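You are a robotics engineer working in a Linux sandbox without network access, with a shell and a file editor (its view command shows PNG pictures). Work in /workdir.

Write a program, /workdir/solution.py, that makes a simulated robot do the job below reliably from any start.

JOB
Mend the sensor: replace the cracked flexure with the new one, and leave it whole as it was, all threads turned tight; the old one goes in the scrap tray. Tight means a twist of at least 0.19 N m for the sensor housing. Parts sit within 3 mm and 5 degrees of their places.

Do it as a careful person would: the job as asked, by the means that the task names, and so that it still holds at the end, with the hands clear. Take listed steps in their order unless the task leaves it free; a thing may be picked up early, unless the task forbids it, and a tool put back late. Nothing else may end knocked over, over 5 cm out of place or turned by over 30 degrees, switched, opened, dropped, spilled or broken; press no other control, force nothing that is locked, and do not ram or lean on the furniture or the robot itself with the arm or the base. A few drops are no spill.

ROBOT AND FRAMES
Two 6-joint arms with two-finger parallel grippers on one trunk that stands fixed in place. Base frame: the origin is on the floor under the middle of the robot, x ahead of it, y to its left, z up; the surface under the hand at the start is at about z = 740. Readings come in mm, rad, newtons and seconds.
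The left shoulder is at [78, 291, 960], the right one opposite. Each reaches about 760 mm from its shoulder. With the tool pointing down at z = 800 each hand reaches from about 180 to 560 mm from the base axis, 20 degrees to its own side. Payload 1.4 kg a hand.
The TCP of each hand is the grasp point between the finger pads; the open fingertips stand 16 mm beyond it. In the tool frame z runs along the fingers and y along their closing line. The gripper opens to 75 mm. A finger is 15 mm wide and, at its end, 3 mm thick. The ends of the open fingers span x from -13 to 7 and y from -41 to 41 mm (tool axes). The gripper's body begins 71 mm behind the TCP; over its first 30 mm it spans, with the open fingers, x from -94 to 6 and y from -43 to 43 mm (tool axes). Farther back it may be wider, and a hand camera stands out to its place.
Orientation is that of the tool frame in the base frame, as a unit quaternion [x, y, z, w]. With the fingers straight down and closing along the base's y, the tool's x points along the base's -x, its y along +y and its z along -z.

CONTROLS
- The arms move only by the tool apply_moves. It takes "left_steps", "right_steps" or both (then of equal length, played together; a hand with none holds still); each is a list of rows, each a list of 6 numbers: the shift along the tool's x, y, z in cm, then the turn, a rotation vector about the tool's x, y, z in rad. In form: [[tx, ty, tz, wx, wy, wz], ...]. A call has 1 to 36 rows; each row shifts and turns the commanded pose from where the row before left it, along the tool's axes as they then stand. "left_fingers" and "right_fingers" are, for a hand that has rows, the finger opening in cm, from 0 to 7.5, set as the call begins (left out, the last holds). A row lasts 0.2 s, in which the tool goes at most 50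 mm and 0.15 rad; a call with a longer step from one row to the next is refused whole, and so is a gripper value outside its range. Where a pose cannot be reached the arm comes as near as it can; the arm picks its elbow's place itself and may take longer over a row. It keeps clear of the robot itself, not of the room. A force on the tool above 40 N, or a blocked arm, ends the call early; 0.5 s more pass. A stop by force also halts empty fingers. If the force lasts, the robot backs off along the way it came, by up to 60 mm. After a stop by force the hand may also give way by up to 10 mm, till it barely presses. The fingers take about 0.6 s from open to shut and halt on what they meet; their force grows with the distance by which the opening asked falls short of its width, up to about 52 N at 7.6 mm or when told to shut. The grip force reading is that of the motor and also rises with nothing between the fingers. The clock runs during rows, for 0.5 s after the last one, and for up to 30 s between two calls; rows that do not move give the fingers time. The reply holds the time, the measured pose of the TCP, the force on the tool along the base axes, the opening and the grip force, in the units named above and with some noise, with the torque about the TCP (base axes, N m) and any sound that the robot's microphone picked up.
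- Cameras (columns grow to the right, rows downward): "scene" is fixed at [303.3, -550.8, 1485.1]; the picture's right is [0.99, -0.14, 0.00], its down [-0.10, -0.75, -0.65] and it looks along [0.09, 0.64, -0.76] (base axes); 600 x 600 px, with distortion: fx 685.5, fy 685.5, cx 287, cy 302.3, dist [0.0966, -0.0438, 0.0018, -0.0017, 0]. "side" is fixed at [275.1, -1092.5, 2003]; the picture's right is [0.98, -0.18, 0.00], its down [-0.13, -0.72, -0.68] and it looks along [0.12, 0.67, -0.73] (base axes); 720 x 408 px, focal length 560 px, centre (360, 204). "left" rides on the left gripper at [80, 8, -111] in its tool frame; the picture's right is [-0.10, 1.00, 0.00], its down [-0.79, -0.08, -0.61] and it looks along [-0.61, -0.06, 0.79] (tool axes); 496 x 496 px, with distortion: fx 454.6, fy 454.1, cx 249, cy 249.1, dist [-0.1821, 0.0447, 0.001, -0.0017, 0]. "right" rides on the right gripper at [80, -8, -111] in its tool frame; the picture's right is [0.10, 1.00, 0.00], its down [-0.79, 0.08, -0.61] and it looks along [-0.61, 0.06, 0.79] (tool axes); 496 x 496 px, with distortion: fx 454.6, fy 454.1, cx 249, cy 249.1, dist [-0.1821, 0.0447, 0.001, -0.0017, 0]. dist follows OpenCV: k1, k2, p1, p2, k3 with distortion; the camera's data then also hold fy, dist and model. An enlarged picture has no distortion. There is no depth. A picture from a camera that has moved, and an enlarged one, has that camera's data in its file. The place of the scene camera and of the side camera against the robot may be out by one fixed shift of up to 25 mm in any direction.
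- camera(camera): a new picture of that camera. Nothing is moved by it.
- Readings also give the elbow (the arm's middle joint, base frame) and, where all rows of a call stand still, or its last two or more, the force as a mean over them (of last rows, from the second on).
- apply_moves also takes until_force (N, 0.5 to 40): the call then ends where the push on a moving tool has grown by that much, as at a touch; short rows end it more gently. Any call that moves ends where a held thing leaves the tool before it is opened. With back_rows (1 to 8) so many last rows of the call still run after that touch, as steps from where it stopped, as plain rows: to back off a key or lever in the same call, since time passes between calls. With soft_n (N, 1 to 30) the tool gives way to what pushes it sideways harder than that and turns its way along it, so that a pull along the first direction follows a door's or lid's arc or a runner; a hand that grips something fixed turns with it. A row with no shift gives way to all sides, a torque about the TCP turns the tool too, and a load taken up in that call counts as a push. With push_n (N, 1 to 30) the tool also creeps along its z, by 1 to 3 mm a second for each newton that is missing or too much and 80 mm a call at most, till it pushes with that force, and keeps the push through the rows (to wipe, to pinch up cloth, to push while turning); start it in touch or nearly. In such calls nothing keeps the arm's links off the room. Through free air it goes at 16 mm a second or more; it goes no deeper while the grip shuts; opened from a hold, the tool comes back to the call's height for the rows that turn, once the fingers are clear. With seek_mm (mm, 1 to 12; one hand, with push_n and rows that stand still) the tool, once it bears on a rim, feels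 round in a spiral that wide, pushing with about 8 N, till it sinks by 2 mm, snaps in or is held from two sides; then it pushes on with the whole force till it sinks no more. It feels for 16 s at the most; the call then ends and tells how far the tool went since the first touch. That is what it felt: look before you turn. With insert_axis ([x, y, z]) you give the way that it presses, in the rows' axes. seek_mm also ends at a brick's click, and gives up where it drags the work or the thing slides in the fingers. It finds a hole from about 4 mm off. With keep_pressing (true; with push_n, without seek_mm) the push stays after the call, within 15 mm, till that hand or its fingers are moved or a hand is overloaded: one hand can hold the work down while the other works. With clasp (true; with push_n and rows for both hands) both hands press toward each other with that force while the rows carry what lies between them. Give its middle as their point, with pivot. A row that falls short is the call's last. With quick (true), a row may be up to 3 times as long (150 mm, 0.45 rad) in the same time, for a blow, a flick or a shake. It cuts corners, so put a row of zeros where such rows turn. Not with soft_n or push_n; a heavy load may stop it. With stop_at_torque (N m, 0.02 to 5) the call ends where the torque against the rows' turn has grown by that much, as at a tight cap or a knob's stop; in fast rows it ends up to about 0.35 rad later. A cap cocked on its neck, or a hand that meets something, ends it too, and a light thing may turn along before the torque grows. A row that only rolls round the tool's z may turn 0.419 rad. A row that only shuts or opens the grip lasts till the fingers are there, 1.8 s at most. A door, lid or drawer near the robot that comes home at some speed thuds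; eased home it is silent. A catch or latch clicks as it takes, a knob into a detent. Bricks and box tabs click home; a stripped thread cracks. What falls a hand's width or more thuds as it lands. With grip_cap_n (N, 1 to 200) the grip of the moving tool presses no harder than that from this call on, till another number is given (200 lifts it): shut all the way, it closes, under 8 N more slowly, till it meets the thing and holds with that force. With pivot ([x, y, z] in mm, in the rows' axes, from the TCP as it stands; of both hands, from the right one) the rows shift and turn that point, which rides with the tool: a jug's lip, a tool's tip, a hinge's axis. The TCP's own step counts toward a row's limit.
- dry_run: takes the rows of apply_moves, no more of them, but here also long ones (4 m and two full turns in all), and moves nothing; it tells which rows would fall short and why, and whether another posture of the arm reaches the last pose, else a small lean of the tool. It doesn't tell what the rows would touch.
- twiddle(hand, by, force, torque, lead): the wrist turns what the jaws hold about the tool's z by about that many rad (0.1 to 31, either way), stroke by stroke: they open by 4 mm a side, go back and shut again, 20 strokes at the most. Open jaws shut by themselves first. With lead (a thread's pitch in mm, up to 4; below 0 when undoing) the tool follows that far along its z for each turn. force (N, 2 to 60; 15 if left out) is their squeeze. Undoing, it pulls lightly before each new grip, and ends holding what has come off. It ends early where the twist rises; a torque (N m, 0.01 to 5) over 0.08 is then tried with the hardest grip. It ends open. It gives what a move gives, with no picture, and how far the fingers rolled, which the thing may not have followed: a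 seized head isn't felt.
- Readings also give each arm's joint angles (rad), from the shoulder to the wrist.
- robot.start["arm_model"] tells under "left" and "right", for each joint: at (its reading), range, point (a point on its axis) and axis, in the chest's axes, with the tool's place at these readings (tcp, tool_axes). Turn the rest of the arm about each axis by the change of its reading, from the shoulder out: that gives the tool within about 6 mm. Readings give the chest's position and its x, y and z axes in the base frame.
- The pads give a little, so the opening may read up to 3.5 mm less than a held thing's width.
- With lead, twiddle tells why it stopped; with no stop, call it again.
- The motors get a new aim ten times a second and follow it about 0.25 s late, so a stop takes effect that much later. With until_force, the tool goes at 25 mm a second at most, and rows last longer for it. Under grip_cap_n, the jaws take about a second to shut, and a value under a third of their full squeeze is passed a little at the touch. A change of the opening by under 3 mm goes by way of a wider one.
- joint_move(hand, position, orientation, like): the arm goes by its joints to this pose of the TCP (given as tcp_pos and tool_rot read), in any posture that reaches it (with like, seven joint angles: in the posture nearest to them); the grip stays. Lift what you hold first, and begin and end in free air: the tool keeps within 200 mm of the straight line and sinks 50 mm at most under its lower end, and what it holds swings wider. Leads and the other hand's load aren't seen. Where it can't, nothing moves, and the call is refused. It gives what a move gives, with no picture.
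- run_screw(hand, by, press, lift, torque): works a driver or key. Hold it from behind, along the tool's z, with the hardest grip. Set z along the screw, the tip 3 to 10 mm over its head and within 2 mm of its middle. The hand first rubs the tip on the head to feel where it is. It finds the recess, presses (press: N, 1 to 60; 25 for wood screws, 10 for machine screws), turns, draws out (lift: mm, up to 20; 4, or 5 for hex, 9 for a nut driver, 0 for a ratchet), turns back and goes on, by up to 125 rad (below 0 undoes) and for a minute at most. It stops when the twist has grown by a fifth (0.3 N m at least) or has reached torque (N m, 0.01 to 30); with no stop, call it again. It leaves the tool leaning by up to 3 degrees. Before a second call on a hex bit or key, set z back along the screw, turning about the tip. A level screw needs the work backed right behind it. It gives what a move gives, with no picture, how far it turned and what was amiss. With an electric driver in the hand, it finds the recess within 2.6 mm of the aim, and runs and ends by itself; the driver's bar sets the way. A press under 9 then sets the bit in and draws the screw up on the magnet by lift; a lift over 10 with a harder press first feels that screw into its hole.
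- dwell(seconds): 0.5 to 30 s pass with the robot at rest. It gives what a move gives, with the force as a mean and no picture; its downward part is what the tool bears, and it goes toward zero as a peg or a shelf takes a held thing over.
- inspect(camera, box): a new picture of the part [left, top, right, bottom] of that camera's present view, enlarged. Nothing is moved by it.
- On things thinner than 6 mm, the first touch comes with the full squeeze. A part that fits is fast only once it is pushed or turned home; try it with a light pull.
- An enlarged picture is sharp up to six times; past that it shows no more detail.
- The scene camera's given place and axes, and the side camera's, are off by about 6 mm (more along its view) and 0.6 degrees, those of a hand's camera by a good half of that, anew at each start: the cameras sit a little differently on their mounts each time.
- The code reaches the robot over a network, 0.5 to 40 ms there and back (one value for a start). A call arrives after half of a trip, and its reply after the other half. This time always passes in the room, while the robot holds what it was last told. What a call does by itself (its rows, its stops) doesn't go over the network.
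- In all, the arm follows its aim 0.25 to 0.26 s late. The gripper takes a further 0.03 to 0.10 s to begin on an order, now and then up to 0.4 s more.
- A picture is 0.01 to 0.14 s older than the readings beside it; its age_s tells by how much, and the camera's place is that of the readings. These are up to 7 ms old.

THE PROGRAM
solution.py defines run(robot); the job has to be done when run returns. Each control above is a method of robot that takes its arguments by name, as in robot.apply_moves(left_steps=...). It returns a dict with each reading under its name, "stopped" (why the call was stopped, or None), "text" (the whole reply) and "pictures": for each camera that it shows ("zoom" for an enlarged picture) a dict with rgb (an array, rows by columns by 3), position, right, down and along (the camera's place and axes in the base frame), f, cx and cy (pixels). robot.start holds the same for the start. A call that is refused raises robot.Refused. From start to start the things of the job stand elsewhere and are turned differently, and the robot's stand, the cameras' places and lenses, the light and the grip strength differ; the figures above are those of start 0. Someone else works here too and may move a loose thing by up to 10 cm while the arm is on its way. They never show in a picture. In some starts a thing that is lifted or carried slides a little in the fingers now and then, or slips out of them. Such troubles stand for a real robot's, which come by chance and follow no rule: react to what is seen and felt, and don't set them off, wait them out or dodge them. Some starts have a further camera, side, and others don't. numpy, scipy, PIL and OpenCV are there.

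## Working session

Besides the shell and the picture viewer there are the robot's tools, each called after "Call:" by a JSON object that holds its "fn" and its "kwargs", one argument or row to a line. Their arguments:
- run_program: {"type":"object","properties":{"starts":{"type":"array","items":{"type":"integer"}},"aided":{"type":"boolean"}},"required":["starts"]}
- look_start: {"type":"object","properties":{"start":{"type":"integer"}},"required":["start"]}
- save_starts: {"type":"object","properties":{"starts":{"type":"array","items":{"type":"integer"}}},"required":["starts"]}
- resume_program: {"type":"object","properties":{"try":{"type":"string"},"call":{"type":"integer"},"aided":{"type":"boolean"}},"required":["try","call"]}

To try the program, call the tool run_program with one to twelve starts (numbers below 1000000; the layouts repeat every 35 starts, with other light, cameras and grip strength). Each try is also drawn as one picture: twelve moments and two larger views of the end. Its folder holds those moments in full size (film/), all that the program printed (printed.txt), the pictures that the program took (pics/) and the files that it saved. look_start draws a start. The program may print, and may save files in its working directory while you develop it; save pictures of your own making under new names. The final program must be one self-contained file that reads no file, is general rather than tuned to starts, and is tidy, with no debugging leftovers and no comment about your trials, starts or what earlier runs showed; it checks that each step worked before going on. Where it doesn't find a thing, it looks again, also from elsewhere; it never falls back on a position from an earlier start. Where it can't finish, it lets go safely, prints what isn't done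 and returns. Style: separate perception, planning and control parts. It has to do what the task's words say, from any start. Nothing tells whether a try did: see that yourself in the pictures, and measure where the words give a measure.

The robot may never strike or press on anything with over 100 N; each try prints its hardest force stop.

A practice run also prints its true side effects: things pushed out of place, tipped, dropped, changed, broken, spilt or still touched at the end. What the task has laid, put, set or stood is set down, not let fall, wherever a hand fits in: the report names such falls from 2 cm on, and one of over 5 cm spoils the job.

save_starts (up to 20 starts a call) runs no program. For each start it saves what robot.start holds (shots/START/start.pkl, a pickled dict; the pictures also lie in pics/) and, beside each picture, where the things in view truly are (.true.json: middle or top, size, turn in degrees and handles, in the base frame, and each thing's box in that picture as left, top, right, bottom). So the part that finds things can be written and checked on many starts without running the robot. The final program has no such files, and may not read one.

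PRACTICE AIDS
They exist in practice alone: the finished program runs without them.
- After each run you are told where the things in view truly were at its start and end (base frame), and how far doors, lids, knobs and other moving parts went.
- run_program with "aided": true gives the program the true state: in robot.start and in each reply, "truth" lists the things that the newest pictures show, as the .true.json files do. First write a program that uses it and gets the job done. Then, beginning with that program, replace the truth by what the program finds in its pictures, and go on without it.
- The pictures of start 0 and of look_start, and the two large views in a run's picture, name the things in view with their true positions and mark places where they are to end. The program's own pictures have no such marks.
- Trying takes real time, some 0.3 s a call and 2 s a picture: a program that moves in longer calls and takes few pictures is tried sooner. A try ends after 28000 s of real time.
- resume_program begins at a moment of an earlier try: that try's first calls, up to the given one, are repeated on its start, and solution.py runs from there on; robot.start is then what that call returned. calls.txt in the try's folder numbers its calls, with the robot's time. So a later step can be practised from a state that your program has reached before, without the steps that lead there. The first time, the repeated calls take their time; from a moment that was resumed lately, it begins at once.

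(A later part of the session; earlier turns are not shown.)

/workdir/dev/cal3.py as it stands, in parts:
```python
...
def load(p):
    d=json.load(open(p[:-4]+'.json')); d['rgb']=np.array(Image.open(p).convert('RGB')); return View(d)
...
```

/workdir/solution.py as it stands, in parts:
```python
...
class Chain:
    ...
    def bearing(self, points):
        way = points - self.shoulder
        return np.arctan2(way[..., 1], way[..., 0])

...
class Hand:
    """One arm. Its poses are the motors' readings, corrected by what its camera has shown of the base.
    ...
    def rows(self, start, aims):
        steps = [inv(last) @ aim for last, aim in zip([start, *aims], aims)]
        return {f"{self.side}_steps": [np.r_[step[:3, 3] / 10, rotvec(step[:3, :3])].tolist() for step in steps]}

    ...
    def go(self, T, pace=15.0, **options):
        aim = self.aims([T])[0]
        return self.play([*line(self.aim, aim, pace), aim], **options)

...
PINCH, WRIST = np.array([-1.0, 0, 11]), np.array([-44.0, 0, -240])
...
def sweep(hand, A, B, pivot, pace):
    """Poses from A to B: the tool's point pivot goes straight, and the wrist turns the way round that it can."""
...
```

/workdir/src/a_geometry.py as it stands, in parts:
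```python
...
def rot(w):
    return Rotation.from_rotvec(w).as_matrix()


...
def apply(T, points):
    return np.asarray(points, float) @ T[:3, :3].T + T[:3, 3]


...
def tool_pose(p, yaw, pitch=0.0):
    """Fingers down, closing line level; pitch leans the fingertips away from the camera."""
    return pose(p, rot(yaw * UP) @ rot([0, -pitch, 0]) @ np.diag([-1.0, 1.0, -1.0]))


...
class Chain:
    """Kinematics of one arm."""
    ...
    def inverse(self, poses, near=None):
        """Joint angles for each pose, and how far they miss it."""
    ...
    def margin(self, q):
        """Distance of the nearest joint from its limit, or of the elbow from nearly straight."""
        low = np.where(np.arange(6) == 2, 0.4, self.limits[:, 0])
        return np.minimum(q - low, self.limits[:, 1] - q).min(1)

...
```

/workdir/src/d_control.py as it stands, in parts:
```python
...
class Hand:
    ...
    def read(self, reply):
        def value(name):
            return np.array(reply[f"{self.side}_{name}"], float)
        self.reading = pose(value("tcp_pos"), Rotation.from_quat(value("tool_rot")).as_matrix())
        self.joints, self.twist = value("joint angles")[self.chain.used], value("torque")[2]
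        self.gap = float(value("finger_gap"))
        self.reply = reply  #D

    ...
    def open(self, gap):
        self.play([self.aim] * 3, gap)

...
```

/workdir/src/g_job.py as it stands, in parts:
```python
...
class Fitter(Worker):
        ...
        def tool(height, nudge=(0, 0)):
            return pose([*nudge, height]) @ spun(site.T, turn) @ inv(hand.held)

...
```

```bash
cd /workdir && cat src/g_job.py src/z_debug.py; cat dev/ed.py dev/lg.sh dev/tr.sh dev/lib.py dev/mont.py
```

```text
# ======================================================================== handling

GRIP, TURNING_GRIP, HARD_GRIP = 25, 28, 45  # N
TIGHT = 0.33  # N m as read: the twist asked for, the joints' friction and a reserve
NUDGES = [(0, 0), (0, 0), (1.6, 0), (-1.6, 0), (0, 1.6), (0, -1.6)]


class Fitter(Worker):
    """Takes, carries, sets down and screws the sensor's parts."""

    def grip(self, hand, pile, force):
        hand.close(force)
        if abs(hand.gap - pile.width + 0.8) > 2.5:
            gap = hand.gap
            hand.open(pile.opening)
            raise Trouble(f"the fingers shut to {gap:.0f} mm, not on the {pile.name}")

    def approach(self, hand, pile, grasp, unsure=()):
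        """Bring the open fingers round a pile, looking at it on the way."""
        planned, fitted = pile.T, pile not in self.bench.piles
        self.travel(hand, backed(planned @ grasp, FAR), pile.opening, [planned @ grasp])
        for back in (NEAR, 0.0, None):
            view = self.sight(hand, unsure)
            if not fitted and not self.observe(view, pile, 130 if back else 0):
                if back is not None:
                    self.lose(pile)
                    raise Moved(f"the {pile.name} is not where it was")
            change = offset(planned, pile.T)
            if norm(change[:3]) > 15 or norm(change[3:]) > 0.2:
                raise Moved(f"the {pile.name} lies otherwise than was thought")
            if back is not None:
                hand.make_up()
                if hand.go(backed(pile.T @ grasp, back), 10 if back else 5, until_force=12):
                    hand.go(backed(hand.pose, 20))
                    raise Trouble(f"the fingers met something on the way to the {pile.name}")
        hand.settle(pile.T @ grasp, 1.0)
        note('at grasp', offset(pile.T @ grasp, hand.pose) * DEG)  #D

    def lose(self, pile):
        self.last_seen, pile.T, pile.depth = pile.T[:3, 3], None, 0.0

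    def lift(self, hand, pile):
        """Take the gripped pile out of what it sits in."""
        bench = self.bench
        hand.load, hand.held = pile, inv(hand.pose) @ pile.T
        bench.tower = [part for part in bench.tower if part not in pile.parts]
        bench.piles = [other for other in bench.piles if other is not pile]
        top = hand.pose[2, 3] + pile.depth + 17
        for _ in range(4):
            if not hand.shift(top - hand.pose[2, 3], 5, until_force=15):
                return
            hand.aim = displaced(hand.aim, offset(hand.aim, hand.reading) * [1, 1, 0, 0, 0, 0])
        raise Trouble(f"the {pile.name} does not come free")

    def fetch(self, hand, pile, grasp):
        self.use(hand)
        self.approach(hand, pile, grasp)
        self.grip(hand, pile, GRIP)
        self.lift(hand, pile)
        hand.held = centred(hand.held, pile)

    def lower(self, hand, tool, beyond):
        """Go down towards the pose tool until the load bears. Returns how high over it that was."""
        for _ in range(4):
            before = hand.pose[2, 3]
            touched = hand.go(raised(tool, -beyond), 3, until_force=8)
            height = hand.pose[2, 3] - tool[2, 3]
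            if not touched or height < 3 or before - hand.pose[2, 3] < 2:
                break
        note('lowered', height, offset(tool, hand.pose) * DEG)  #D
        return height

    def bring(self, hand, site, turn):
        """Carry the load to its site and lower it until it rests there."""
        pile, snug, planned = hand.load, site.kind in ("base", "spares"), site.T

        def tool(height, nudge=(0, 0)):
            return pose([*nudge, height]) @ spun(site.T, turn) @ inv(hand.held)

        def look():
            view = self.sight(hand)
            if site.kind in ("tray", "spares"):
                if not self.observe_site(view, site.kind):
                    self.last_seen = site.T[:3, 3]
                    setattr(self.bench, site.kind, None)
                    raise Moved(f"the {site.kind} is not where it was")
                site.T = self.bench.site(site.kind).T
                if apart(site.T, planned) > 20:
                    raise Moved(f"the {site.kind} lies otherwise than was thought")
            hand.make_up()

        self.travel(hand, backed(tool(site.depth + 12), 18), then=[tool(site.depth + 5), tool(0)])
        look()
        for nudge in NUDGES if snug else NUDGES[:1]:
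            hand.go(tool(site.depth + 12, nudge), 8)
            if snug:
                look()
                hand.go(tool(site.depth + 4, nudge), 4)
                hand.settle(tool(site.depth + 4, nudge), height=False)
                if self.robot.truth: self.robot.camera(camera='scene'); note('over site', truth_of(self.robot, pile, hand.pose @ hand.held), offset(tool(site.depth + 4, nudge), hand.pose) * DEG)  #D
            height = self.lower(hand, tool(0, nudge), 7 if snug else 12)
            if height < (4.5 if snug else 7):
                return
            hand.shift(site.depth + 20 - height, 5)
        self.planner.failed.append((hand.side, tool(0)))
        raise Trouble(f"the {pile.name} does not go down into its place")

    def release(self, hand, depth):
        """Open the fingers where the load now rests."""
        pile, hand.load = hand.load, None
        pile.T, pile.depth = hand.pose @ hand.held, depth
        self.bench.piles.append(pile)
        hand.open(pile.opening)

    def put(self, hand, site, turn):
        """Set the load down in its site, and see that it stays there."""
        pile = hand.load
        self.bring(hand, site, turn)
        self.release(hand, site.depth)
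        hand.go(backed(hand.pose, 45))
        if not self.observe(self.sight(hand), pile):
            self.lose(pile)
            raise Trouble(f"the {pile.name} is not seen where it was put")

    # ---- the housing's thread

    def turner(self, hand, pitch, yaw):
        """The tool's pose round the housing, as far as that is now unscrewed."""
        height = HOUSING.seat + np.clip(self.bench.unscrewed * LEAD, 0, THREAD_LENGTH)
        return pose(self.bench.base[:3, 3] + height * UP) @ grasp_of(HOUSING, yaw, pitch)

    def swing(self, hand, pitch, yaw, push=0.0, held=True, **options):
        """Turn the tool round the housing to this yaw. Tells whether the twist asked for stopped it."""
        bench = self.bench
        start = yaw + wrap(yaw_of(hand.pose) - yaw) if abs(wrap(yaw_of(hand.pose) - yaw)) < 1 else self.unwound(hand)
        turns = np.linspace(0, yaw - start, int(abs(yaw - start) / 0.135) + 2)[1:]
        hand.trim = np.zeros(6)
        stopped = hand.follow([raised(self.turner(hand, pitch, start + turn), held * turn * LEAD - push) for turn in turns],
                              **options)
        if held:
            bench.unscrewed += (self.unwound(hand) if stopped else yaw) - start
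        return stopped

    def unwound(self, hand):
        bearing = hand.chain.bearing(self.bench.base[:3, 3])
        return bearing + wrap(yaw_of(hand.pose) - bearing)

    def regrip(self, hand, pitch, yaw, force, look=True):
        """Let go of the housing, turn the open fingers back to this yaw and take it again."""
        hand.open(75)
        self.swing(hand, pitch, yaw, held=False)
        if look:
            self.sight(hand, [HOUSING])
        hand.settle(self.turner(hand, pitch, yaw), 1.5)
        self.grip(hand, Pile([HOUSING], None), force)

    def reach_housing(self, hand, pitch, start, end):
        """Bring the open fingers round the housing, having seen the base from both ends of the stroke."""
        self.use(hand)
        for yaw in (end, (start + end) / 2):
            self.travel(hand, backed(self.turner(hand, pitch, yaw), FAR - 15), 75)
            self.sight(hand, [HOUSING] * (not self.bench.tight))
        grasp = grasp_of(HOUSING, start, pitch)
        pile = Pile([HOUSING], self.turner(hand, pitch, start) @ inv(grasp))
        self.approach(hand, pile, grasp, [HOUSING] * (not self.bench.tight))
        return pile

    def unscrew(self):
        """Turn the housing to the left until a light pull frees it, then lift it off."""
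        bench, full = self.bench, THREAD_LENGTH / LEAD
        hand, pitch, low, high = self.planner.choose_arc(self.hands, self.busy)
        pile = self.reach_housing(hand, pitch, low, high)
        self.grip(hand, pile, HARD_GRIP if bench.tight else TURNING_GRIP)
        bench.tight = False
        for stroke in range(24):
            nearly = bench.unscrewed + high - low > full - 2
            self.swing(hand, pitch, high, -2.5 * nearly, **({"stop_at_torque": 0.3} if nearly else {}))
            note('stroke', bench.unscrewed, hand.twist, truth_of(self.robot, pile, None, True))  #D
            if nearly:
                start = hand.pose[2, 3]
                hand.shift(13, 3, until_force=12)
                note('pull', hand.pose[2, 3] - start)  #D
                if hand.pose[2, 3] - start > 6:
                    pile.T = hand.pose @ inv(grasp_of(HOUSING, yaw_of(hand.pose), pitch))
                    pile.depth = TABLE + PIN_TOP - pile.T[2, 3]
                    return self.lift(hand, pile)
                hand.go(self.turner(hand, pitch, self.unwound(hand)))
            if bench.unscrewed > full + 12:
                break
            self.regrip(hand, pitch, low, TURNING_GRIP, stroke < 2)
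        hand.open(75)
        raise Trouble("the housing does not come off its thread")

    def start_thread(self, hand):
        """Set the held housing on its thread, with the wrist wound back for the first stroke."""
        bench, site = self.bench, self.bench.seat(HOUSING)
        _, pitch, low, high = self.planner.choose_arc([hand], hand)
        turn = self.planner.choose_site(hand, [site], (low + high) / 2)[1]
        if turn is None:
            raise Trouble("the housing cannot be brought to the base as it is held")
        self.bring(hand, site, turn)
        self.release(hand, site.depth)
        bench.tower.append(bench.piles.pop().foot)
        bench.unscrewed, bench.tight = THREAD_LENGTH / LEAD, False

    def screw(self):
        """Turn the housing to the right until it seats, then on until the twist shows it tight."""
        bench = self.bench
        hand, pitch, low, high = self.planner.choose_arc(self.hands, self.busy)
        pile = self.reach_housing(hand, pitch, high, low)
        self.grip(hand, pile, TURNING_GRIP)
        for stroke in range(24):
            stopped = self.swing(hand, pitch, low, 2.0 * (stroke < 2), stop_at_torque=0.22)
            note('stroke', bench.unscrewed, hand.twist, stopped, truth_of(self.robot, pile, None, True))  #D
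            if stopped and self.tighten(hand, pitch, low, high):
                hand.open(75)
                bench.unscrewed, bench.tight = 0.0, True
                return
            if bench.unscrewed < -12:
                break
            self.regrip(hand, pitch, high, TURNING_GRIP, stroke < 2)
        hand.open(75)
        raise Trouble("the housing does not get tight")

    def tighten(self, hand, pitch, low, high):
        """Turn on against the resistance that was met. Tells whether the twist stays high enough."""
        if self.unwound(hand) < low + 0.7:
            self.regrip(hand, pitch, (low + high) / 2, TURNING_GRIP, False)
        twists = []
        for _ in range(3):
            self.swing(hand, pitch, self.unwound(hand) - 0.22)
            twists.append(hand.twist)
        note('tighten', twists, truth_of(self.robot, Pile([HOUSING], None), None, True))  #D
        return min(twists[1:]) > TIGHT


def centred(held, pile):
    """The pose of a pile in the tool's frame, with its middle drawn onto the fingers' middle."""
    return pose([0, -apply(held, (pile.foot.tip + 5) * UP)[1], 0]) @ held


# ============================================================================= job

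class Job(Fitter):
    """Works from the state of the bench towards the mended sensor, one checked step at a time."""

    def sites_for(self, pile):
        bench = self.bench
        if pile.foot is OLD:
            return [bench.site("tray")]
        if OLD not in bench.tower and pile.foot is MENDED[len(bench.tower)]:
            return [bench.seat(pile.foot)]
        return [bench.site("spares")] if pile.foot is STYLUS else []

    def spots(self):
        """Free spots on the table; the hand looks round for more while there are none."""
        for x, y in ((-120, 90), (-120, -90), (90, -90), (90, 90)):
            spots = self.bench.free_spots()
            if spots and spots[0].price < 3.5:
                break
            self.look_at(self.bench.base[:3, 3] + [x, y, 0], 300)
        return self.bench.free_spots()

    def take(self, pile):
        sites = self.sites_for(pile)
        hand, grasp = self.planner.choose_grasp(pile, sites, self.hands, self.busy) if sites else (None, None)
        if hand is None:
            hand, grasp = self.planner.choose_grasp(pile, self.spots(), self.hands, self.busy)
        if hand is None:
            raise Trouble(f"no hand can take the {pile.name}")
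        self.fetch(hand, pile, grasp)

    def place(self, hand):
        """Bring the load to where it belongs or, failing that, to a free spot on the table."""
        bench, pile = self.bench, hand.load
        site, turn = self.planner.choose_site(hand, self.sites_for(pile))
        if site is None:
            site, turn = self.planner.choose_site(hand, self.spots())
        if site is None:
            raise Trouble(f"there is no room for the {pile.name}")
        if site.kind == "base" and pile.foot is HOUSING:
            return self.start_thread(hand)
        self.put(hand, site, turn)
        if site.kind == "base":
            miss = offset(site.T, pile.T)
            note('seated', pile.name, miss * DEG)  #D
            if norm(miss[:2]) > 3 or abs(miss[2]) > 4.5 or lean_of(pile.T) > 0.07:
                raise Trouble(f"the {pile.name} does not sit right")
            bench.piles.remove(pile)
            bench.tower += pile.parts

    def take_off_top(self):
        top = self.bench.tower[-1]
        if top is HOUSING:
            self.spots()
            return self.unscrew()
        parts = [top] if top in (STYLUS, OLD) else self.bench.tower[1:]
        site = self.bench.seat(parts[0])
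        self.take(Pile(parts, site.T, site.depth))

    def scrapped(self):
        pile, tray = self.bench.pile_of(OLD), self.bench.tray
        if pile is None or pile.T is None or tray is None:
            return False
        return np.abs(apply(inv(tray), pile.T[:3, 3])[:2]).max() < 32 and pile.T[2, 3] < TABLE + TRAY_FLOOR + 8

    def step(self):
        """Do what comes next. Tells whether anything was left to do."""
        bench, holder = self.bench, next((hand for hand in self.hands if hand.load), None)
        if self.missing():
            self.search([self.last_seen] if self.last_seen is not None else [])
        elif holder:
            self.place(holder)
        elif OLD in bench.tower:
            self.take_off_top()
        elif not self.scrapped():
            self.take(bench.pile_of(OLD))
        elif HOUSING in bench.tower and not bench.tight:
            self.screw()
        elif bench.tower != MENDED:
            self.take(bench.pile_of(MENDED[len(bench.tower)]))
        else:
            return False
        return True

    def recover(self):
        """After a failed step: see whether each load is still in the fingers."""
        for hand in self.hands:
            if hand.load:
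                hand.play([hand.aim] * 2)
                if hand.gap < hand.load.width - 6:
                    pile, hand.load = hand.load, None
                    pile.T = hand.pose @ hand.held
                    self.bench.piles.append(pile)
                    self.lose(pile)
                    snapshot(self.robot, 'lost')  #D

    def work(self):
        if not self.bench:  #D
            self.find_sensor()  #D
        self.find_sensor()  #F
        troubles = 0
        for _ in range(80):
            try:
                note('=== STEP', [p.name for p in self.bench.tower], [(p.name, None if p.T is None else p.T[:3, 3].round(1)) for p in self.bench.piles], [h.load and h.load.name for h in self.hands]); checkpoint(self, CALLS[0])  #D
                if not self.step():
                    return
            except Trouble as trouble:
                print(f"Trying again: {trouble}.")
                note('!!! TROUBLE', trouble)  #D
                troubles += 1
                if troubles > MAX_TROUBLES:
                    raise
                self.recover()
        raise Trouble("too many steps")

    def withdraw(self):
        for hand in self.hands:
            try:
                self.rest(hand)
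            except Trouble as trouble:
                print(f"The {hand.side} hand stays where it is: {trouble}.")


MAX_TROUBLES = 3


def run(robot):
    robot = Counted(robot)  #D
    job = Job(robot) if not RESUME else resumed(robot)  #D
    job = Job(robot)  #F
    try:
        job.work()
        print("The sensor is mended and the cracked flexure lies in the scrap tray.")
    except Trouble as trouble:
        print(f"Not done: {trouble}.")
    job.withdraw()
    note('END')  #D


import pickle, os, time
np.set_printoptions(precision=2, suppress=True, linewidth=200)
CALLS = [0]; CLOCK = [0]; DEG = np.array([1, 1, 1, 57.3, 57.3, 57.3]); RESUME = None; T0 = time.time(); SHOWN = [0]
def note(*a):
    with open('log.txt', 'a') as f: f.write(f'[{CALLS[0]} {CLOCK[0]:.0f}s {time.time() - T0:.0f}] ' + ' '.join(f'{x:.2f}' if isinstance(x, (float, np.floating)) else str(x) for x in a).replace('np.float64', '').replace('array', '') + '\n')
def trace(h, aims, options):
    r = h.reply
    extra = [l for l in r.get('text', '').split('\n') if not l.startswith(('time_s', 'left_', 'right_', 'chest', 'left joints', 'right joints', 'truth', 'stops so far', 'stopped in'))]
    with open('trace.txt', 'a') as f:
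        f.write(f"[{CALLS[0]} {CLOCK[0]:.0f}s] {h.side[0]} n={len(aims)} {' '.join(f'{k[-7:]}={v:.2g}' for k, v in options.items())} p={h.pose[:3,3].round(1)} lag={(offset(h.aim,h.reading)*DEG).round(1)} yaw={np.degrees(yaw_of(h.pose)):.0f} F={r[h.side+'_force']} T={r[h.side+'_torque']} gap={h.gap} {(r.get('stopped') or '')[:110]} {' | '.join(extra)}\n")
    if any(extra) : note('  TEXT', ' | '.join(extra)[:300])
class Counted:
    def __init__(s, robot):
        s._r = robot; s.start = robot.start; s.Refused = robot.Refused; s.truth = {}; s.eat(robot.start)
    def eat(s, r):
        for t in r.get('truth') or []:
            if 'centre' in t: s.truth[t['name']] = t
    def __getattr__(s, n):
        def f(**k):
            CALLS[0] += 1; r = getattr(s._r, n)(**k); CLOCK[0] = r.get('time_s', CLOCK[0]); s.eat(r)
            return r
        return f
def truth_of(robot, pile, T, fresh=False):
    if not robot.truth: return ''
    if fresh: robot.camera(camera='scene')
    t = robot.truth.get({'housing': 'sensor housing'}.get(pile.foot.name, pile.foot.name)); S = robot.truth.get('_base')
    if t is None: return ''
    return f"TRUTH {t['centre']} yaw {t['yaw']} tilt {t['tilt']}" + ('' if T is None else f" mine {apply(T, pile.foot.height / 2 * UP).round(1)} yaw {np.degrees(yaw_of(T)):.0f} lean {np.degrees(lean_of(T)):.1f}")
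def snapshot(robot, tag):
    r = robot.camera(camera='scene'); show(View(r['pictures']['scene']), tag)
    note('SNAP', [(n, t['centre'], t['tilt']) for n, t in robot.truth.items() if any(k in n for k in ('flex', 'brass', 'gauge', 'pressure', 'housing', 'stylus'))])
def show(view, tag, *fits):
    os.makedirs('dbg', exist_ok=True); SHOWN[0] += 1
    im = cv2.resize((255 * (view.rgb[:, :, ::-1] / 255.) ** 0.7).astype(np.uint8), None, fx=1.5, fy=1.5, interpolation=cv2.INTER_CUBIC)
    for f in fits:
        if f is None or not hasattr(f, 'points'): continue
        for (u, v), g in zip(view.project(apply(f.T, f.points)), f.good):
            cv2.circle(im, (int(((u + .5) * 1.5 - .5) * 16), int(((v + .5) * 1.5 - .5) * 16)), 13, (0, 255, 0) if g else (0, 0, 255), -1, cv2.LINE_AA, 4)
    cv2.imwrite(f'dbg/{CALLS[0]:04d}_{SHOWN[0]:03d}_{tag}.jpg', im, [1, 85])
def keep(view, tag, **more):
    os.makedirs('views', exist_ok=True); d = dict(view.__dict__); d.pop('image')
    for k in ('rgb', 'blocked'): d[k] = cv2.imencode('.png', d[k])[1]
    pickle.dump((d, more), open(f'views/{CALLS[0]:04d}_{tag}.pkl', 'wb'))
def kept(path):
    d, more = pickle.load(open(path, 'rb')); v = View.__new__(View); v.__dict__.update(d)
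    v.rgb, v.blocked = cv2.imdecode(d['rgb'], -1), cv2.imdecode(d['blocked'], -1)
    v.image = cv2.GaussianBlur(np.sqrt(v.rgb.astype(np.float32) / 255), (0, 0), 0.7); return v, more
PARTS = dict(OLD=OLD, NEW=NEW, SPACER=SPACER, GAUGE=GAUGE, CLAMP=CLAMP, HOUSING=HOUSING, STYLUS=STYLUS)
class _P(pickle.Pickler):
    def persistent_id(s, o):
        if isinstance(o, Counted): return 'robot'
        if isinstance(o, Part): return [k for k, p in PARTS.items() if p is o][0]
        if isinstance(o, type) and globals().get(o.__name__) is o and o.__module__ == Counted.__module__: return o.__name__
def checkpoint(state, tag):
    os.makedirs('states', exist_ok=True)
    for h in state.hands: h.reply = None
    with open(f'states/{tag}.pkl', 'wb') as f: _P(f).dump((CALLS[0], state))
def restore(robot, path):
    class U(pickle.Unpickler):
        def persistent_load(s, k): return robot if k == 'robot' else globals()[k]
    CALLS[0], state = U(open(path, 'rb')).load(); return state
def resumed(robot):
    job = restore(robot, RESUME)
    for h in job.hands:
        if h.side + '_tcp_pos' in robot.start: h.read(robot.start)
    return job
A,B,C,D,E,F,G,Z=['/workdir/src/'+n+'.py' for n in ('a_geometry','b_parts','c_vision','d_control','e_planning','f_scout','g_job','z_debug')]
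def sub(f,a,b,n=1):
    s=open(f).read(); assert s.count(a)>=1,(f,a); assert n==0 or s.count(a)==1,('many',f,a); open(f,'w').write(s.replace(a,b))
def between(f,a,b,new):
    s=open(f).read(); i=s.index(a); j=s.index(b,i+1); open(f,'w').write(s[:i]+new+s[j:])
#!/bin/bash
# lg.sh run_start [from] [to]
awk -v a=${2:-0} -v b=${3:-99999} '{n=substr($1,2)+0; if (n>=a && n<=b) print}' /workdir/runs/$1/log.txt | grep -v -E "learn|mount|clue|  base" | sed -e 's/brass spacer + gauge board + pressure ring/STACK/g' -e "s/'cracked flexure', 'brass spacer', 'gauge board', 'pressure ring'/OLD+3/" | cut -c1-${W:-210}
#!/bin/bash
awk -v a=${2:-0} -v b=${3:-99999} '{n=substr($1,2)+0; if (n>=a && n<=b) print}' /workdir/runs/$1/trace.txt | sed -e 's/stopped in row/row/' -e 's/the force on the tool changed by as much as was asked.*/TOUCH/' | cut -c1-${W:-230}
import glob,sys,time,json
for _f in sorted(glob.glob('/workdir/src/*.py')): exec(compile(''.join(l if not l.rstrip().endswith('#F') else '\n' for l in open(_f)),_f,'exec'))
def draw(view,fits,k=1.5):
    im=cv2.resize((255*(view.rgb[:,:,::-1]/255.)**0.7).astype(np.uint8),None,fx=k,fy=k,interpolation=cv2.INTER_CUBIC)
    for f in fits:
        if f is None or not hasattr(f,'points'): continue
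        for (u,v),g in zip(view.project(apply(f.T,f.points)),f.good):
            cv2.circle(im,(int(((u+.5)*k-.5)*16),int(((v+.5)*k-.5)*16)),13,(0,255,0) if g else (0,0,255),-1,cv2.LINE_AA,4)
    return im
def sheet(ims,n,S,out='/tmp/m.png'):
    ims=[cv2.resize(i,(S,S),interpolation=cv2.INTER_AREA) for i in ims]
    while len(ims)%n: ims.append(np.zeros((S,S,3),np.uint8))
    cv2.imwrite(out,np.vstack([np.hstack(ims[i:i+n]) for i in range(0,len(ims),n)]))
import sys,cv2,numpy as np
out=sys.argv[1]; n=int(sys.argv[2]); S=int(sys.argv[3]); fs=sys.argv[4:]
ims=[]
for f in fs:
    im=cv2.imread(f); h,w=im.shape[:2]; k=S/max(h,w); im=cv2.resize(im,(int(w*k),int(h*k)),interpolation=cv2.INTER_AREA if k<1 else cv2.INTER_CUBIC)
    c=np.zeros((S,S,3),np.uint8); c[:im.shape[0],:im.shape[1]]=im
    c=(255*(c/255.)**(1 if f.endswith("jpg") else 0.7)).astype(np.uint8)
    cv2.putText(c,f.split('/')[-1][:-4],(5,18),0,0.55,(0,255,255),1); ims.append(c)
while len(ims)%n: ims.append(np.zeros((S,S,3),np.uint8))
cv2.imwrite(out,np.vstack([np.hstack(ims[i:i+n]) for i in range(0,len(ims),n)]))
```

```bash
cd /workdir && ls runs/019_start0/dbg | grep -E "0104|0153|0157" ; python dev/mont.py /tmp/m.png 2 700 runs/019_start0/dbg/0104*observe* runs/019_start0/dbg/0153*holdmiss*; dev/lg.sh 019_start0 90 170 | head -70
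```

```text
0104_040_nobase.jpg
0104_041_observe.jpg
0153_060_holdmiss.jpg
0157_061_holdmiss.jpg
[94 182s 281] stroke 20.40 -0.02 TRUTH [376.0, 40.0, 804.0] yaw -6.0 tilt 1
[95 184s 285] pull 10.49
[96 186s 291] === STEP [OLD+3] [('new flexure', ([ 322.1, -209.8,  740.2])), ('stylus', ([ 388.4, -138.3,  747.5]))] [None, 'housing']
[96 186s 291] site housing 100.00 None
[96 186s 291] site housing 2.07 ('table', ([262.97,  39.39, 740.  ]), (0.0))
[99 190s 297]   hold housing 0.99 132 [ 0.09  0.11 -2.4  -0.15 -0.38  0.04]
[101 194s 301] lowered 1.01 [-1.42 -0.4   1.01 -0.09  0.18 -0.1 ]
[104 196s 306]   observe housing 0.00 173 [ 1.7  -0.96 -0.12  0.42 -0.19  0.  ] TRUTH [260.0, 52.0, 769.0] yaw -6.0 tilt 0 mine [263.1  37.8 770. ] yaw -0 lean 0.3
[104 196s 306] !!! TROUBLE the housing is not seen where it was put
[104 196s 306] === STEP [OLD+3] [('new flexure', ([ 322.1, -209.8,  740.2])), ('stylus', ([ 388.4, -138.3,  747.5])), ('housing', None)] [None, None]
[104 196s 306] viewpoint right [261.41  38.91 740.  ] 0.45 [187.38 -38.18 923.05]
[107 201s 311] viewpoint right [261.78  37.27 739.08] 0.45 [256.94   8.71 818.07]
[110 204s 316]   observe housing 0.91 174 [ 0.2  -0.18  0.16 -0.31  0.48  0.01] TRUTH [260.0, 52.0, 769.0] yaw -6.0 tilt 0 mine [262.2  37.1 768.4] yaw 0 lean 0.5
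[110 204s 316] === STEP [OLD+3] [('new flexure', ([ 322.1, -209.8,  740.2])), ('stylus', ([ 388.4, -138.3,  747.5])), ('housing', ([262. ,  37.1, 739.2]))] [None, None]
[110 204s 317] grasp STACK 3.43 right
[118 214s 328] at grasp [-0.07  0.28 -0.49  0.19 -0.01  0.2 ]
[120 219s 349] === STEP ['cracked flexure'] [('new flexure', ([ 322.1, -209.8,  740.2])), ('stylus', ([ 388.4, -138.3,  747.5])), ('housing', ([262. ,  37.1, 739.2]))] [None, 'STACK']
[120 219s 349] site STACK 100.00 None
[120 219s 349] site STACK 2.83 ('table', ([492.97, -55.61, 740.  ]), (5.585053606381854))
[123 222s 365]   hold STACK 0.82 158 [ 0.07  0.09 -0.7  -0.29 -0.31 -1.15]
[125 226s 376] lowered 1.79 [ 0.93 -1.3   1.79  0.01  0.08 -0.39]
[128 228s 380]   observe STACK 0.73 209 [ 0.73 -0.39 -0.8   0.72  0.    0.01] TRUTH [486.0, -49.0, 745.0] yaw -133.0 tilt 0 mine [494.6 -57.4 746. ] yaw -40 lean 0.7
[128 228s 380] === STEP ['cracked flexure'] [('new flexure', ([ 322.1, -209.8,  740.2])), ('stylus', ([ 388.4, -138.3,  747.5])), ('housing', ([262. ,  37.1, 739.2])), ('STACK', ([494.6, -57.3, 741. ]))] [None,
[128 228s 381] grasp cracked flexure 2.86 left
[130 233s 384] viewpoint left [377.97  29.39 765.  ] 0.45 [337.32  95.7  880.39]
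[133 236s 389] viewpoint left [377.97  29.39 765.  ] 0.15 [338.31  22.77 898.22]
[136 241s 394] viewpoint left [377.97  29.39 765.  ] 0.15 [380.53  69.52 898.2 ]
[148 254s 408] at grasp [ 0.31  0.6  -0.63 -0.1  -0.23  0.17]
[150 260s 415] === STEP [] [('new flexure', ([ 322.1, -209.8,  740.2])), ('stylus', ([ 388.4, -138.3,  747.5])), ('housing', ([262. ,  37.1, 739.2])), ('STACK', ([494.6, -57.3, 741. ]))] ['cracked flexure', Non
[150 260s 415] site cracked flexure 0.16 ('tray', ([376.4 , 219.64, 747.18]), (5.585053606381854))
[153 264s 421]   hold cracked flexure 0.00 208 [ 0.19 -0.1  -0.75 -0.27 -0.8  -0.69]
[153 264s 421] !!! TROUBLE the cracked flexure is not seen in the fingers
[154 265s 423] === STEP [] [('new flexure', ([ 322.1, -209.8,  740.2])), ('stylus', ([ 388.4, -138.3,  747.5])), ('housing', ([262. ,  37.1, 739.2])), ('STACK', ([494.6, -57.3, 741. ]))] ['cracked flexure', Non
[154 265s 423] site cracked flexure 0.02 ('tray', ([376.4 , 219.64, 747.18]), (5.585053606381854))
[157 267s 428]   hold cracked flexure 0.00 212 [ 0.15 -0.13 -0.7  -0.21 -0.86 -0.7 ]
[157 267s 428] !!! TROUBLE the cracked flexure is not seen in the fingers
[158 268s 429] === STEP [] [('new flexure', ([ 322.1, -209.8,  740.2])), ('stylus', ([ 388.4, -138.3,  747.5])), ('housing', ([262. ,  37.1, 739.2])), ('STACK', ([494.6, -57.3, 741. ]))] ['cracked flexure', Non
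[158 268s 429] site cracked flexure 0.02 ('tray', ([376.4 , 219.64, 747.18]), (5.585053606381854))
[161 270s 433]   hold cracked flexure 0.00 210 [ 0.16 -0.14 -0.69 -0.15 -0.79 -0.69]
[161 270s 433] !!! TROUBLE the cracked flexure is not seen in the fingers
[163 274s 439] END
```

View /tmp/m.png

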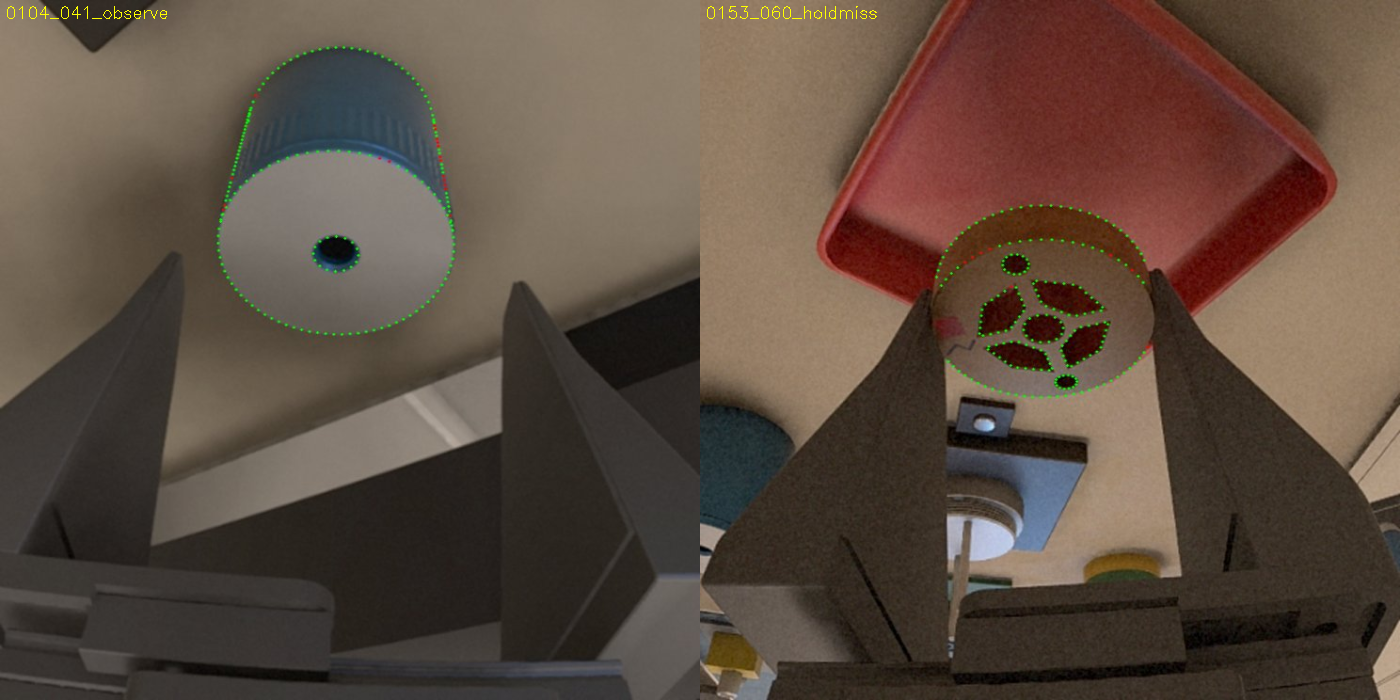

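```bash
cd /workdir && cat > /tmp/p.py <<'E'
exec(open('/workdir/dev/lib.py').read())
st=pickle.load(open('shots/0/start.pkl','rb'))
c=Chain(st,'left'); print(c.limits, c.points, c.axes, c.tool[:3,3],sep='\n')
def links(q):
    R,shift,pts=np.eye(3),np.zeros(3),[]
    for k in range(6):
        pts.append(R@c.points[k]+shift); R=R@rot((q[k]-c.at[k])*c.axes[k]); shift=pts[-1]-R@c.points[k]
    return np.array(pts)
for p,pitch in (((275,262,975),0),((230,300,1000),0),((230,300,1050),0.3),((330,291,1130),0.8),((250,291,1100),0.6),((300,291,1180),0.9),((300,291,1250),1.4),((260,291,1150),0.8)):
    T=tool_pose(p,0,pitch); q,m=c.inverse(T[None]); q,m=c.inverse(T[None],q); print(p,pitch,q[0],m,c.margin(q),'elbow',links(q[0])[2],'wrist',links(q[0])[3],'cam',apply(T,[80,0,-111]))
E
python /tmp/p.py; grep -h DRY runs/019_start*/log.txt | cut -c1-260 | head -12; python dev/mont.py /tmp/m.png 2 720 start0/pics/000_side.png runs/019_start1/film/$(ls runs/019_start1/film | tail -1)
```

```text
[[-2.58  3.02]
 [-1.54  2.06]
 [ 0.03  3.05]
 [-1.54  1.54]
 [ 0.03  3.11]
 [-2.06  2.06]]
[[  59.78  300.12  919.1 ]
 [  77.38  290.73  960.  ]
 [ 123.89  265.85 1218.7 ]
 [ 343.04  148.84 1262.8 ]
 [ 378.15  130.15 1189.  ]
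 [ 343.34  148.44 1153.5 ]]
[[ 0.    0.   -1.  ]
 [ 0.47  0.88  0.  ]
 [ 0.47  0.88  0.  ]
 [ 0.47  0.88  0.  ]
 [ 0.88 -0.47  0.  ]
 [-0.    0.01  1.  ]]
[ 299.44  147.52 1022.5 ]
(275, 262, 975) 0 [ 0.15 -0.04  1.88  1.3   1.57  0.15] [0.] [0.24] elbow [  69.57  298.65 1223.83] wrist [ 319.06  261.99 1215.27] cam [ 195.  262. 1086.]
(230, 300, 1000) 0 [ 0.   -0.22  1.94  1.42  1.57  0.  ] [0.] [0.12] elbow [  22.75  300.11 1217.8 ] wrist [ 274.07  299.99 1240.27] cam [ 150.  300. 1111.]
(230, 300, 1050) 0.3 [ 0.   -0.44  1.87  1.41  1.57  0.  ] [0.] [0.12] elbow [ -33.11  300.16 1198.69] wrist [ 201.09  300.01 1292.56] cam [ 120.77  300.   1132.4 ]
(330, 291, 1130) 0.8 [ 0.05 -0.42  1.7   1.06  1.61  0.03] [0.] [0.47] elbow [ -28.55  304.52 1200.75] wrist [ 188.44  293.65 1329.04] cam [ 194.64  291.   1149.95]
(250, 291, 1100) 0.6 [ 0.07 -0.56  1.78  1.31  1.61  0.06] [0.] [0.22] elbow [ -59.26  308.27 1184.3 ] wrist [ 150.87  293.85 1323.23] cam [ 121.3   291.   1146.44]
(300, 291, 1180) 0.9 [ 0.07 -0.49  1.56  1.18  1.62  0.04] [0.] [0.36] elbow [ -45.29  307.06 1192.42] wrist [ 139.36  294.82 1363.93] cam [ 163.32  291.   1186.33]
(300, 291, 1250) 1.4 [ 0.11 -0.76  1.76  0.74  1.68  0.02] [0.] [0.77] elbow [-101.4   317.61 1151.2 ] wrist [  71.15  298.87 1334.33] cam [ 177.02  291.   1190.03]
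(260, 291, 1150) 0.8 [ 0.08 -0.59  1.66  1.27  1.63  0.06] [0.] [0.26] elbow [ -67.21  310.46 1179.07] wrist [ 118.6   295.3  1349.09] cam [ 124.64  291.   1169.95]
[105 206s 327]   DRY right hand would fall short: row 13, 14 (row 13: the arm would meet the robot's body; short by 8.0 mm and 0.0 rad; no clear posture reaches the last pose from here; it does with the tool turned by [-0.209, 0.14, 0.052] rad about the base a
[106 206s 327]   DRY right hand would fall short: row 13, 14 (row 13: the arm would meet the robot's body; short by 8.0 mm and 0.0 rad; no clear posture reaches the last pose from here; it does with the tool turned by [-0.209, 0.14, 0.052] rad about the base a
[107 206s 328]   DRY right hand would fall short: row 33, 34 (row 33: the arm would meet the robot's body; short by 8.0 mm and 0.0 rad; no clear posture reaches the last pose from here; it does with the tool turned by [-0.209, 0.14, 0.052] rad about the base a
[131 239s 399]   DRY right hand would fall short: row 3, 4 (row 3: the arm would meet the other arm; short by 2.0 mm and 0.105 rad; no clear posture reaches the last pose from here; it does with the tool turned by [0.017, -0.262, -0.07] rad about the base axes
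[132 239s 399]   DRY right hand would fall short: row 3, 4 (row 3: the arm would meet the other arm; short by 2.0 mm and 0.105 rad; no clear posture reaches the last pose from here; it does with the tool turned by [0.017, -0.262, -0.07] rad about the base axes
[133 239s 400]   DRY right hand would fall short: row 1, 3, 4, 5, 6, 9 (row 1: the arm would meet the other arm; short by 14.0 mm and 0.0 rad; no clear posture reaches the last pose from here; it does with the tool turned by [0.017, -0.262, -0.07] rad about th
[152 268s 454]   DRY right hand would fall short: row 10, 11 (row 10: the arm would meet the other arm; short by 13.0 mm and 0.087 rad; another posture of the arm reaches the last pose)
[153 268s 454]   DRY right hand would fall short: row 11, 12, 13 (row 11: the arm would meet the other arm; short by 14.0 mm and 0.087 rad; another posture of the arm reaches the last pose)
[154 268s 454]   DRY right hand would fall short: row 22 (row 22: the arm would meet the other arm; short by 12.0 mm and 0.07 rad; another posture of the arm reaches the last pose)
```

View /tmp/m.png

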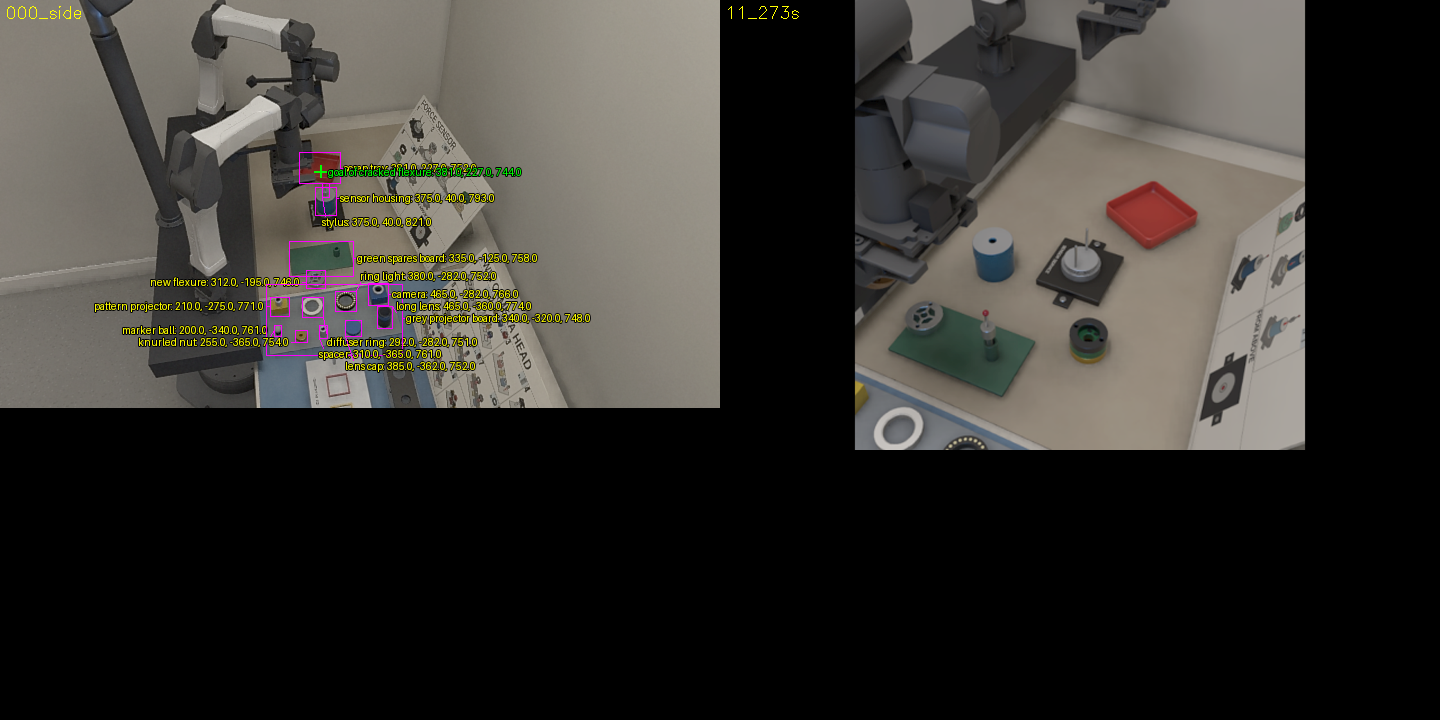

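```bash
cd /workdir && cat src/[a-e]_*.py | grep -v '#D$' | sed 's/  #F$//' > solution.py && cat >> solution.py <<'E'


def run(robot):
    import pickle, time
    L, R = Hand(robot, "left"), Hand(robot, "right")
    rng = np.random.default_rng(int(robot.start["left_tcp_pos"][0] * 10))
    out = []
    R.go(tool_pose((330, -150, 930), 0.4, 0.1), 30)
    def probe(tag, box, n):
        P = rng.uniform(*box, (n * 4, 3))
        T = np.array([tool_pose(p, R.chain.bearing(p) + rng.uniform(-2, 2), rng.uniform(-0.3, 0.6)) for p in P])
        q, miss = R.chain.inverse(T)
        q, miss = R.chain.inverse(T, q)
        T = T[(R.chain.margin(q) - miss / 20) > 0.06][:n]
        for t in T:
            q0 = R.chain.inverse(t[None])[0]
            way = sweep(R, R.aim, t, WRIST, 60)[1:]
            try:
                r = robot.dry_run(**R.rows(R.aim, way))
                out.append((tag, t, len(way), r["text"][:900], L.reading))
            except robot.Refused as e:
                print(e)
    L.go(tool_pose((275, 262, 975), 0, 0), 30)
    probe("P0", ((280, 50, 755), (520, 330, 950)), 60)
    L.go(tool_pose((330, 291, 1130), 0, 0.8), 30)
    print(L.reading)
    probe("P2", ((250, 50, 755), (520, 330, 950)), 100)
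    probe("body", ((170, -330, 750), (300, 200, 900)), 200)
    robot.camera(camera="scene")
    pickle.dump(out, open("probe.pkl", "wb"))
E
python -m py_compile solution.py
```

```text
(no output)
```

Call:
{"fn": "run_program", "kwargs": {
  "starts": [0,1,2],
  "aided": true
}}

```text
start 0: the program ran to its end; ended at 18 s after 296 calls; force stops 0; side effects: none; picture: runs/020_start0/film.png
truly, at the start (base frame, mm): new flexure middle [312.0, -195.0, 746.0], turned 34.0 degrees; stylus middle [375.0, 40.0, 821.0], turned -90.0 degrees; sensor housing middle [375.0, 40.0, 793.0], turned -90.0 degrees; scrap tray top [381.0, 227.0, 744.0], turned -113.0 degrees; green spares board middle [335.0, -125.0, 758.0], turned -90.0 degrees; scrap tray middle [381.0, 227.0, 752.0], turned -113.0 degrees; pattern projector middle [210.0, -275.0, 771.0], turned -90.0 degrees; diffuser ring middle [292.0, -282.0, 751.0], turned -90.0 degrees; ring light middle [380.0, -282.0, 752.0], turned -90.0 degrees; marker ball middle [200.0, -340.0, 761.0], turned -90.0 degrees; grey projector board middle [340.0, -320.0, 748.0], turned -90.0 degrees; knurled nut middle [255.0, -365.0, 754.0], turned -90.0 degrees; spacer middle [310.0, -365.0, 761.0], turned -90.0 degrees; camera middle [465.0, -282.0, 766.0], turned -90.0 degrees; lens cap middle [385.0, -362.0, 752.0], turned -90.0 degrees; long lens middle [465.0, -360.0, 774.0], turned -90.0 degrees
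truly, at the end (base frame, mm): new flexure middle [312.0, -195.0, 746.0], turned 34.0 degrees; stylus middle [375.0, 40.0, 821.0], turned -90.0 degrees; sensor housing middle [375.0, 40.0, 793.0], turned -90.0 degrees; scrap tray top [381.0, 227.0, 744.0], turned -113.0 degrees; green spares board middle [335.0, -125.0, 758.0], turned -90.0 degrees; diffuser ring middle [292.0, -282.0, 751.0], turned -90.0 degrees; ring light middle [380.0, -282.0, 752.0], turned -90.0 degrees; pattern projector middle [210.0, -275.0, 771.0], turned -90.0 degrees; grey projector board middle [340.0, -320.0, 748.0], turned -90.0 degrees; camera middle [465.0, -282.0, 766.0], turned -90.0 degrees; spacer middle [310.0, -365.0, 761.0], turned -90.0 degrees; marker ball middle [200.0, -340.0, 761.0], turned -90.0 degrees; lens cap middle [385.0, -362.0, 752.0], turned -90.0 degrees; knurled nut middle [255.0, -365.0, 754.0], turned -90.0 degrees; long lens middle [465.0, -360.0, 774.0], turned -90.0 degrees; force sensor leaflet middle [676.0, -4.0, 873.0], turned -81.0 degrees
[[-7.03580613e-01 -4.76721818e-03  7.10599462e-01  3.29000000e+02]
 [-6.30696566e-03  9.99980003e-01  4.63923916e-04  2.91300000e+02]
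 [-7.10587464e-01 -4.15531853e-03 -7.03596610e-01  1.12850000e+03]
 [ 0.00000000e+00  0.00000000e+00  0.00000000e+00  1.00000000e+00]]

start 1: the program ran to its end; ended at 19 s after 301 calls; force stops 0; side effects: none; picture: runs/020_start1/film.png
truly, at the start (base frame, mm): new flexure middle [222.0, -186.0, 752.0], turned -80.0 degrees; stylus middle [375.0, -10.0, 821.0], turned -90.0 degrees; sensor housing middle [375.0, -10.0, 793.0], turned -90.0 degrees; scrap tray top [429.0, 149.0, 744.0], turned -119.0 degrees; green spares board middle [289.0, -198.0, 758.0], turned -89.0 degrees; pattern projector middle [210.0, -325.0, 771.0], turned -90.0 degrees; diffuser ring middle [292.0, -332.0, 751.0], turned -90.0 degrees; ring light middle [380.0, -332.0, 752.0], turned -90.0 degrees; scrap tray middle [429.0, 149.0, 752.0], turned -119.0 degrees; grey projector board middle [340.0, -370.0, 748.0], turned -90.0 degrees; camera middle [465.0, -332.0, 766.0], turned -90.0 degrees; lens cap middle [385.0, -412.0, 752.0], turned -90.0 degrees; long lens middle [465.0, -410.0, 774.0], turned -90.0 degrees
truly, at the end (base frame, mm): new flexure middle [222.0, -186.0, 752.0], turned -80.0 degrees; stylus middle [375.0, -10.0, 821.0], turned -90.0 degrees; sensor housing middle [375.0, -10.0, 793.0], turned -90.0 degrees; scrap tray top [429.0, 149.0, 744.0], turned -119.0 degrees; green spares board middle [289.0, -198.0, 758.0], turned -89.0 degrees; diffuser ring middle [292.0, -332.0, 751.0], turned -90.0 degrees; ring light middle [380.0, -332.0, 752.0], turned -90.0 degrees; pattern projector middle [210.0, -325.0, 771.0], turned -90.0 degrees; camera middle [465.0, -332.0, 766.0], turned -90.0 degrees; grey projector board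 middle [340.0, -370.0, 748.0], turned -90.0 degrees; lens cap middle [385.0, -412.0, 752.0], turned -90.0 degrees; long lens middle [465.0, -410.0, 774.0], turned -90.0 degrees; scrap tray middle [429.0, 149.0, 752.0], turned -119.0 degrees; force sensor leaflet middle [681.0, -36.0, 873.0], turned -85.0 degrees
[[-7.00411458e-01 -4.46263369e-03  7.13725349e-01  3.28600000e+02]
 [-2.91441385e-03  9.99989999e-01  3.39248173e-03  2.91800000e+02]
 [-7.13733350e-01  2.96042038e-04 -7.00417459e-01  1.13030000e+03]
 [ 0.00000000e+00  0.00000000e+00  0.00000000e+00  1.00000000e+00]]

start 2: the program ran to its end; ended at 17 s after 322 calls; force stops 0; side effects: none; picture: runs/020_start2/film.png
truly, at the start (base frame, mm): new flexure middle [340.0, -44.0, 746.0], turned -123.0 degrees; stylus middle [475.0, -10.0, 821.0], turned -90.0 degrees; sensor housing middle [475.0, -10.0, 793.0], turned -90.0 degrees; scrap tray top [538.0, 127.0, 744.0], turned -119.0 degrees; green spares board middle [435.0, -175.0, 758.0], turned -90.0 degrees; pattern projector middle [310.0, -325.0, 771.0], turned -90.0 degrees; scrap tray middle [538.0, 127.0, 752.0], turned -119.0 degrees; diffuser ring middle [392.0, -332.0, 751.0], turned -90.0 degrees; marker ball middle [300.0, -390.0, 761.0], turned -90.0 degrees; ring light middle [480.0, -332.0, 752.0], turned -90.0 degrees; knurled nut middle [355.0, -415.0, 754.0], turned -90.0 degrees; grey projector board middle [440.0, -370.0, 748.0], turned -90.0 degrees
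truly, at the end (base frame, mm): new flexure middle [340.0, -44.0, 746.0], turned -123.0 degrees; stylus middle [475.0, -10.0, 821.0], turned -90.0 degrees; sensor housing middle [475.0, -10.0, 793.0], turned -90.0 degrees; scrap tray top [538.0, 127.0, 744.0], turned -119.0 degrees; green spares board middle [435.0, -175.0, 758.0], turned -90.0 degrees; pattern projector middle [310.0, -325.0, 771.0], turned -90.0 degrees; diffuser ring middle [392.0, -332.0, 751.0], turned -90.0 degrees; marker ball middle [300.0, -390.0, 761.0], turned -90.0 degrees; ring light middle [480.0, -332.0, 752.0], turned -90.0 degrees; grey projector board middle [440.0, -370.0, 748.0], turned -90.0 degrees; knurled nut middle [355.0, -415.0, 754.0], turned -90.0 degrees; spacer middle [410.0, -415.0, 761.0], turned -90.0 degrees; camera middle [565.0, -332.0, 766.0], turned -90.0 degrees; lens cap middle [485.0, -412.0, 752.0], turned -90.0 degrees; long lens middle [565.0, -410.0, 774.0], turned -90.0 degrees; scrap tray middle [538.0, 127.0, 752.0], turned -119.0 degrees
[[-7.02282877e-01 -3.38685023e-03  7.11889942e-01  3.27300000e+02]
 [-3.01719401e-04  9.99990009e-01  4.45985234e-03  2.89000000e+02]
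 [-7.11897935e-01  2.91728692e-03 -7.02276882e-01  1.12900000e+03]
 [ 0.00000000e+00  0.00000000e+00  0.00000000e+00  1.00000000e+00]]
```

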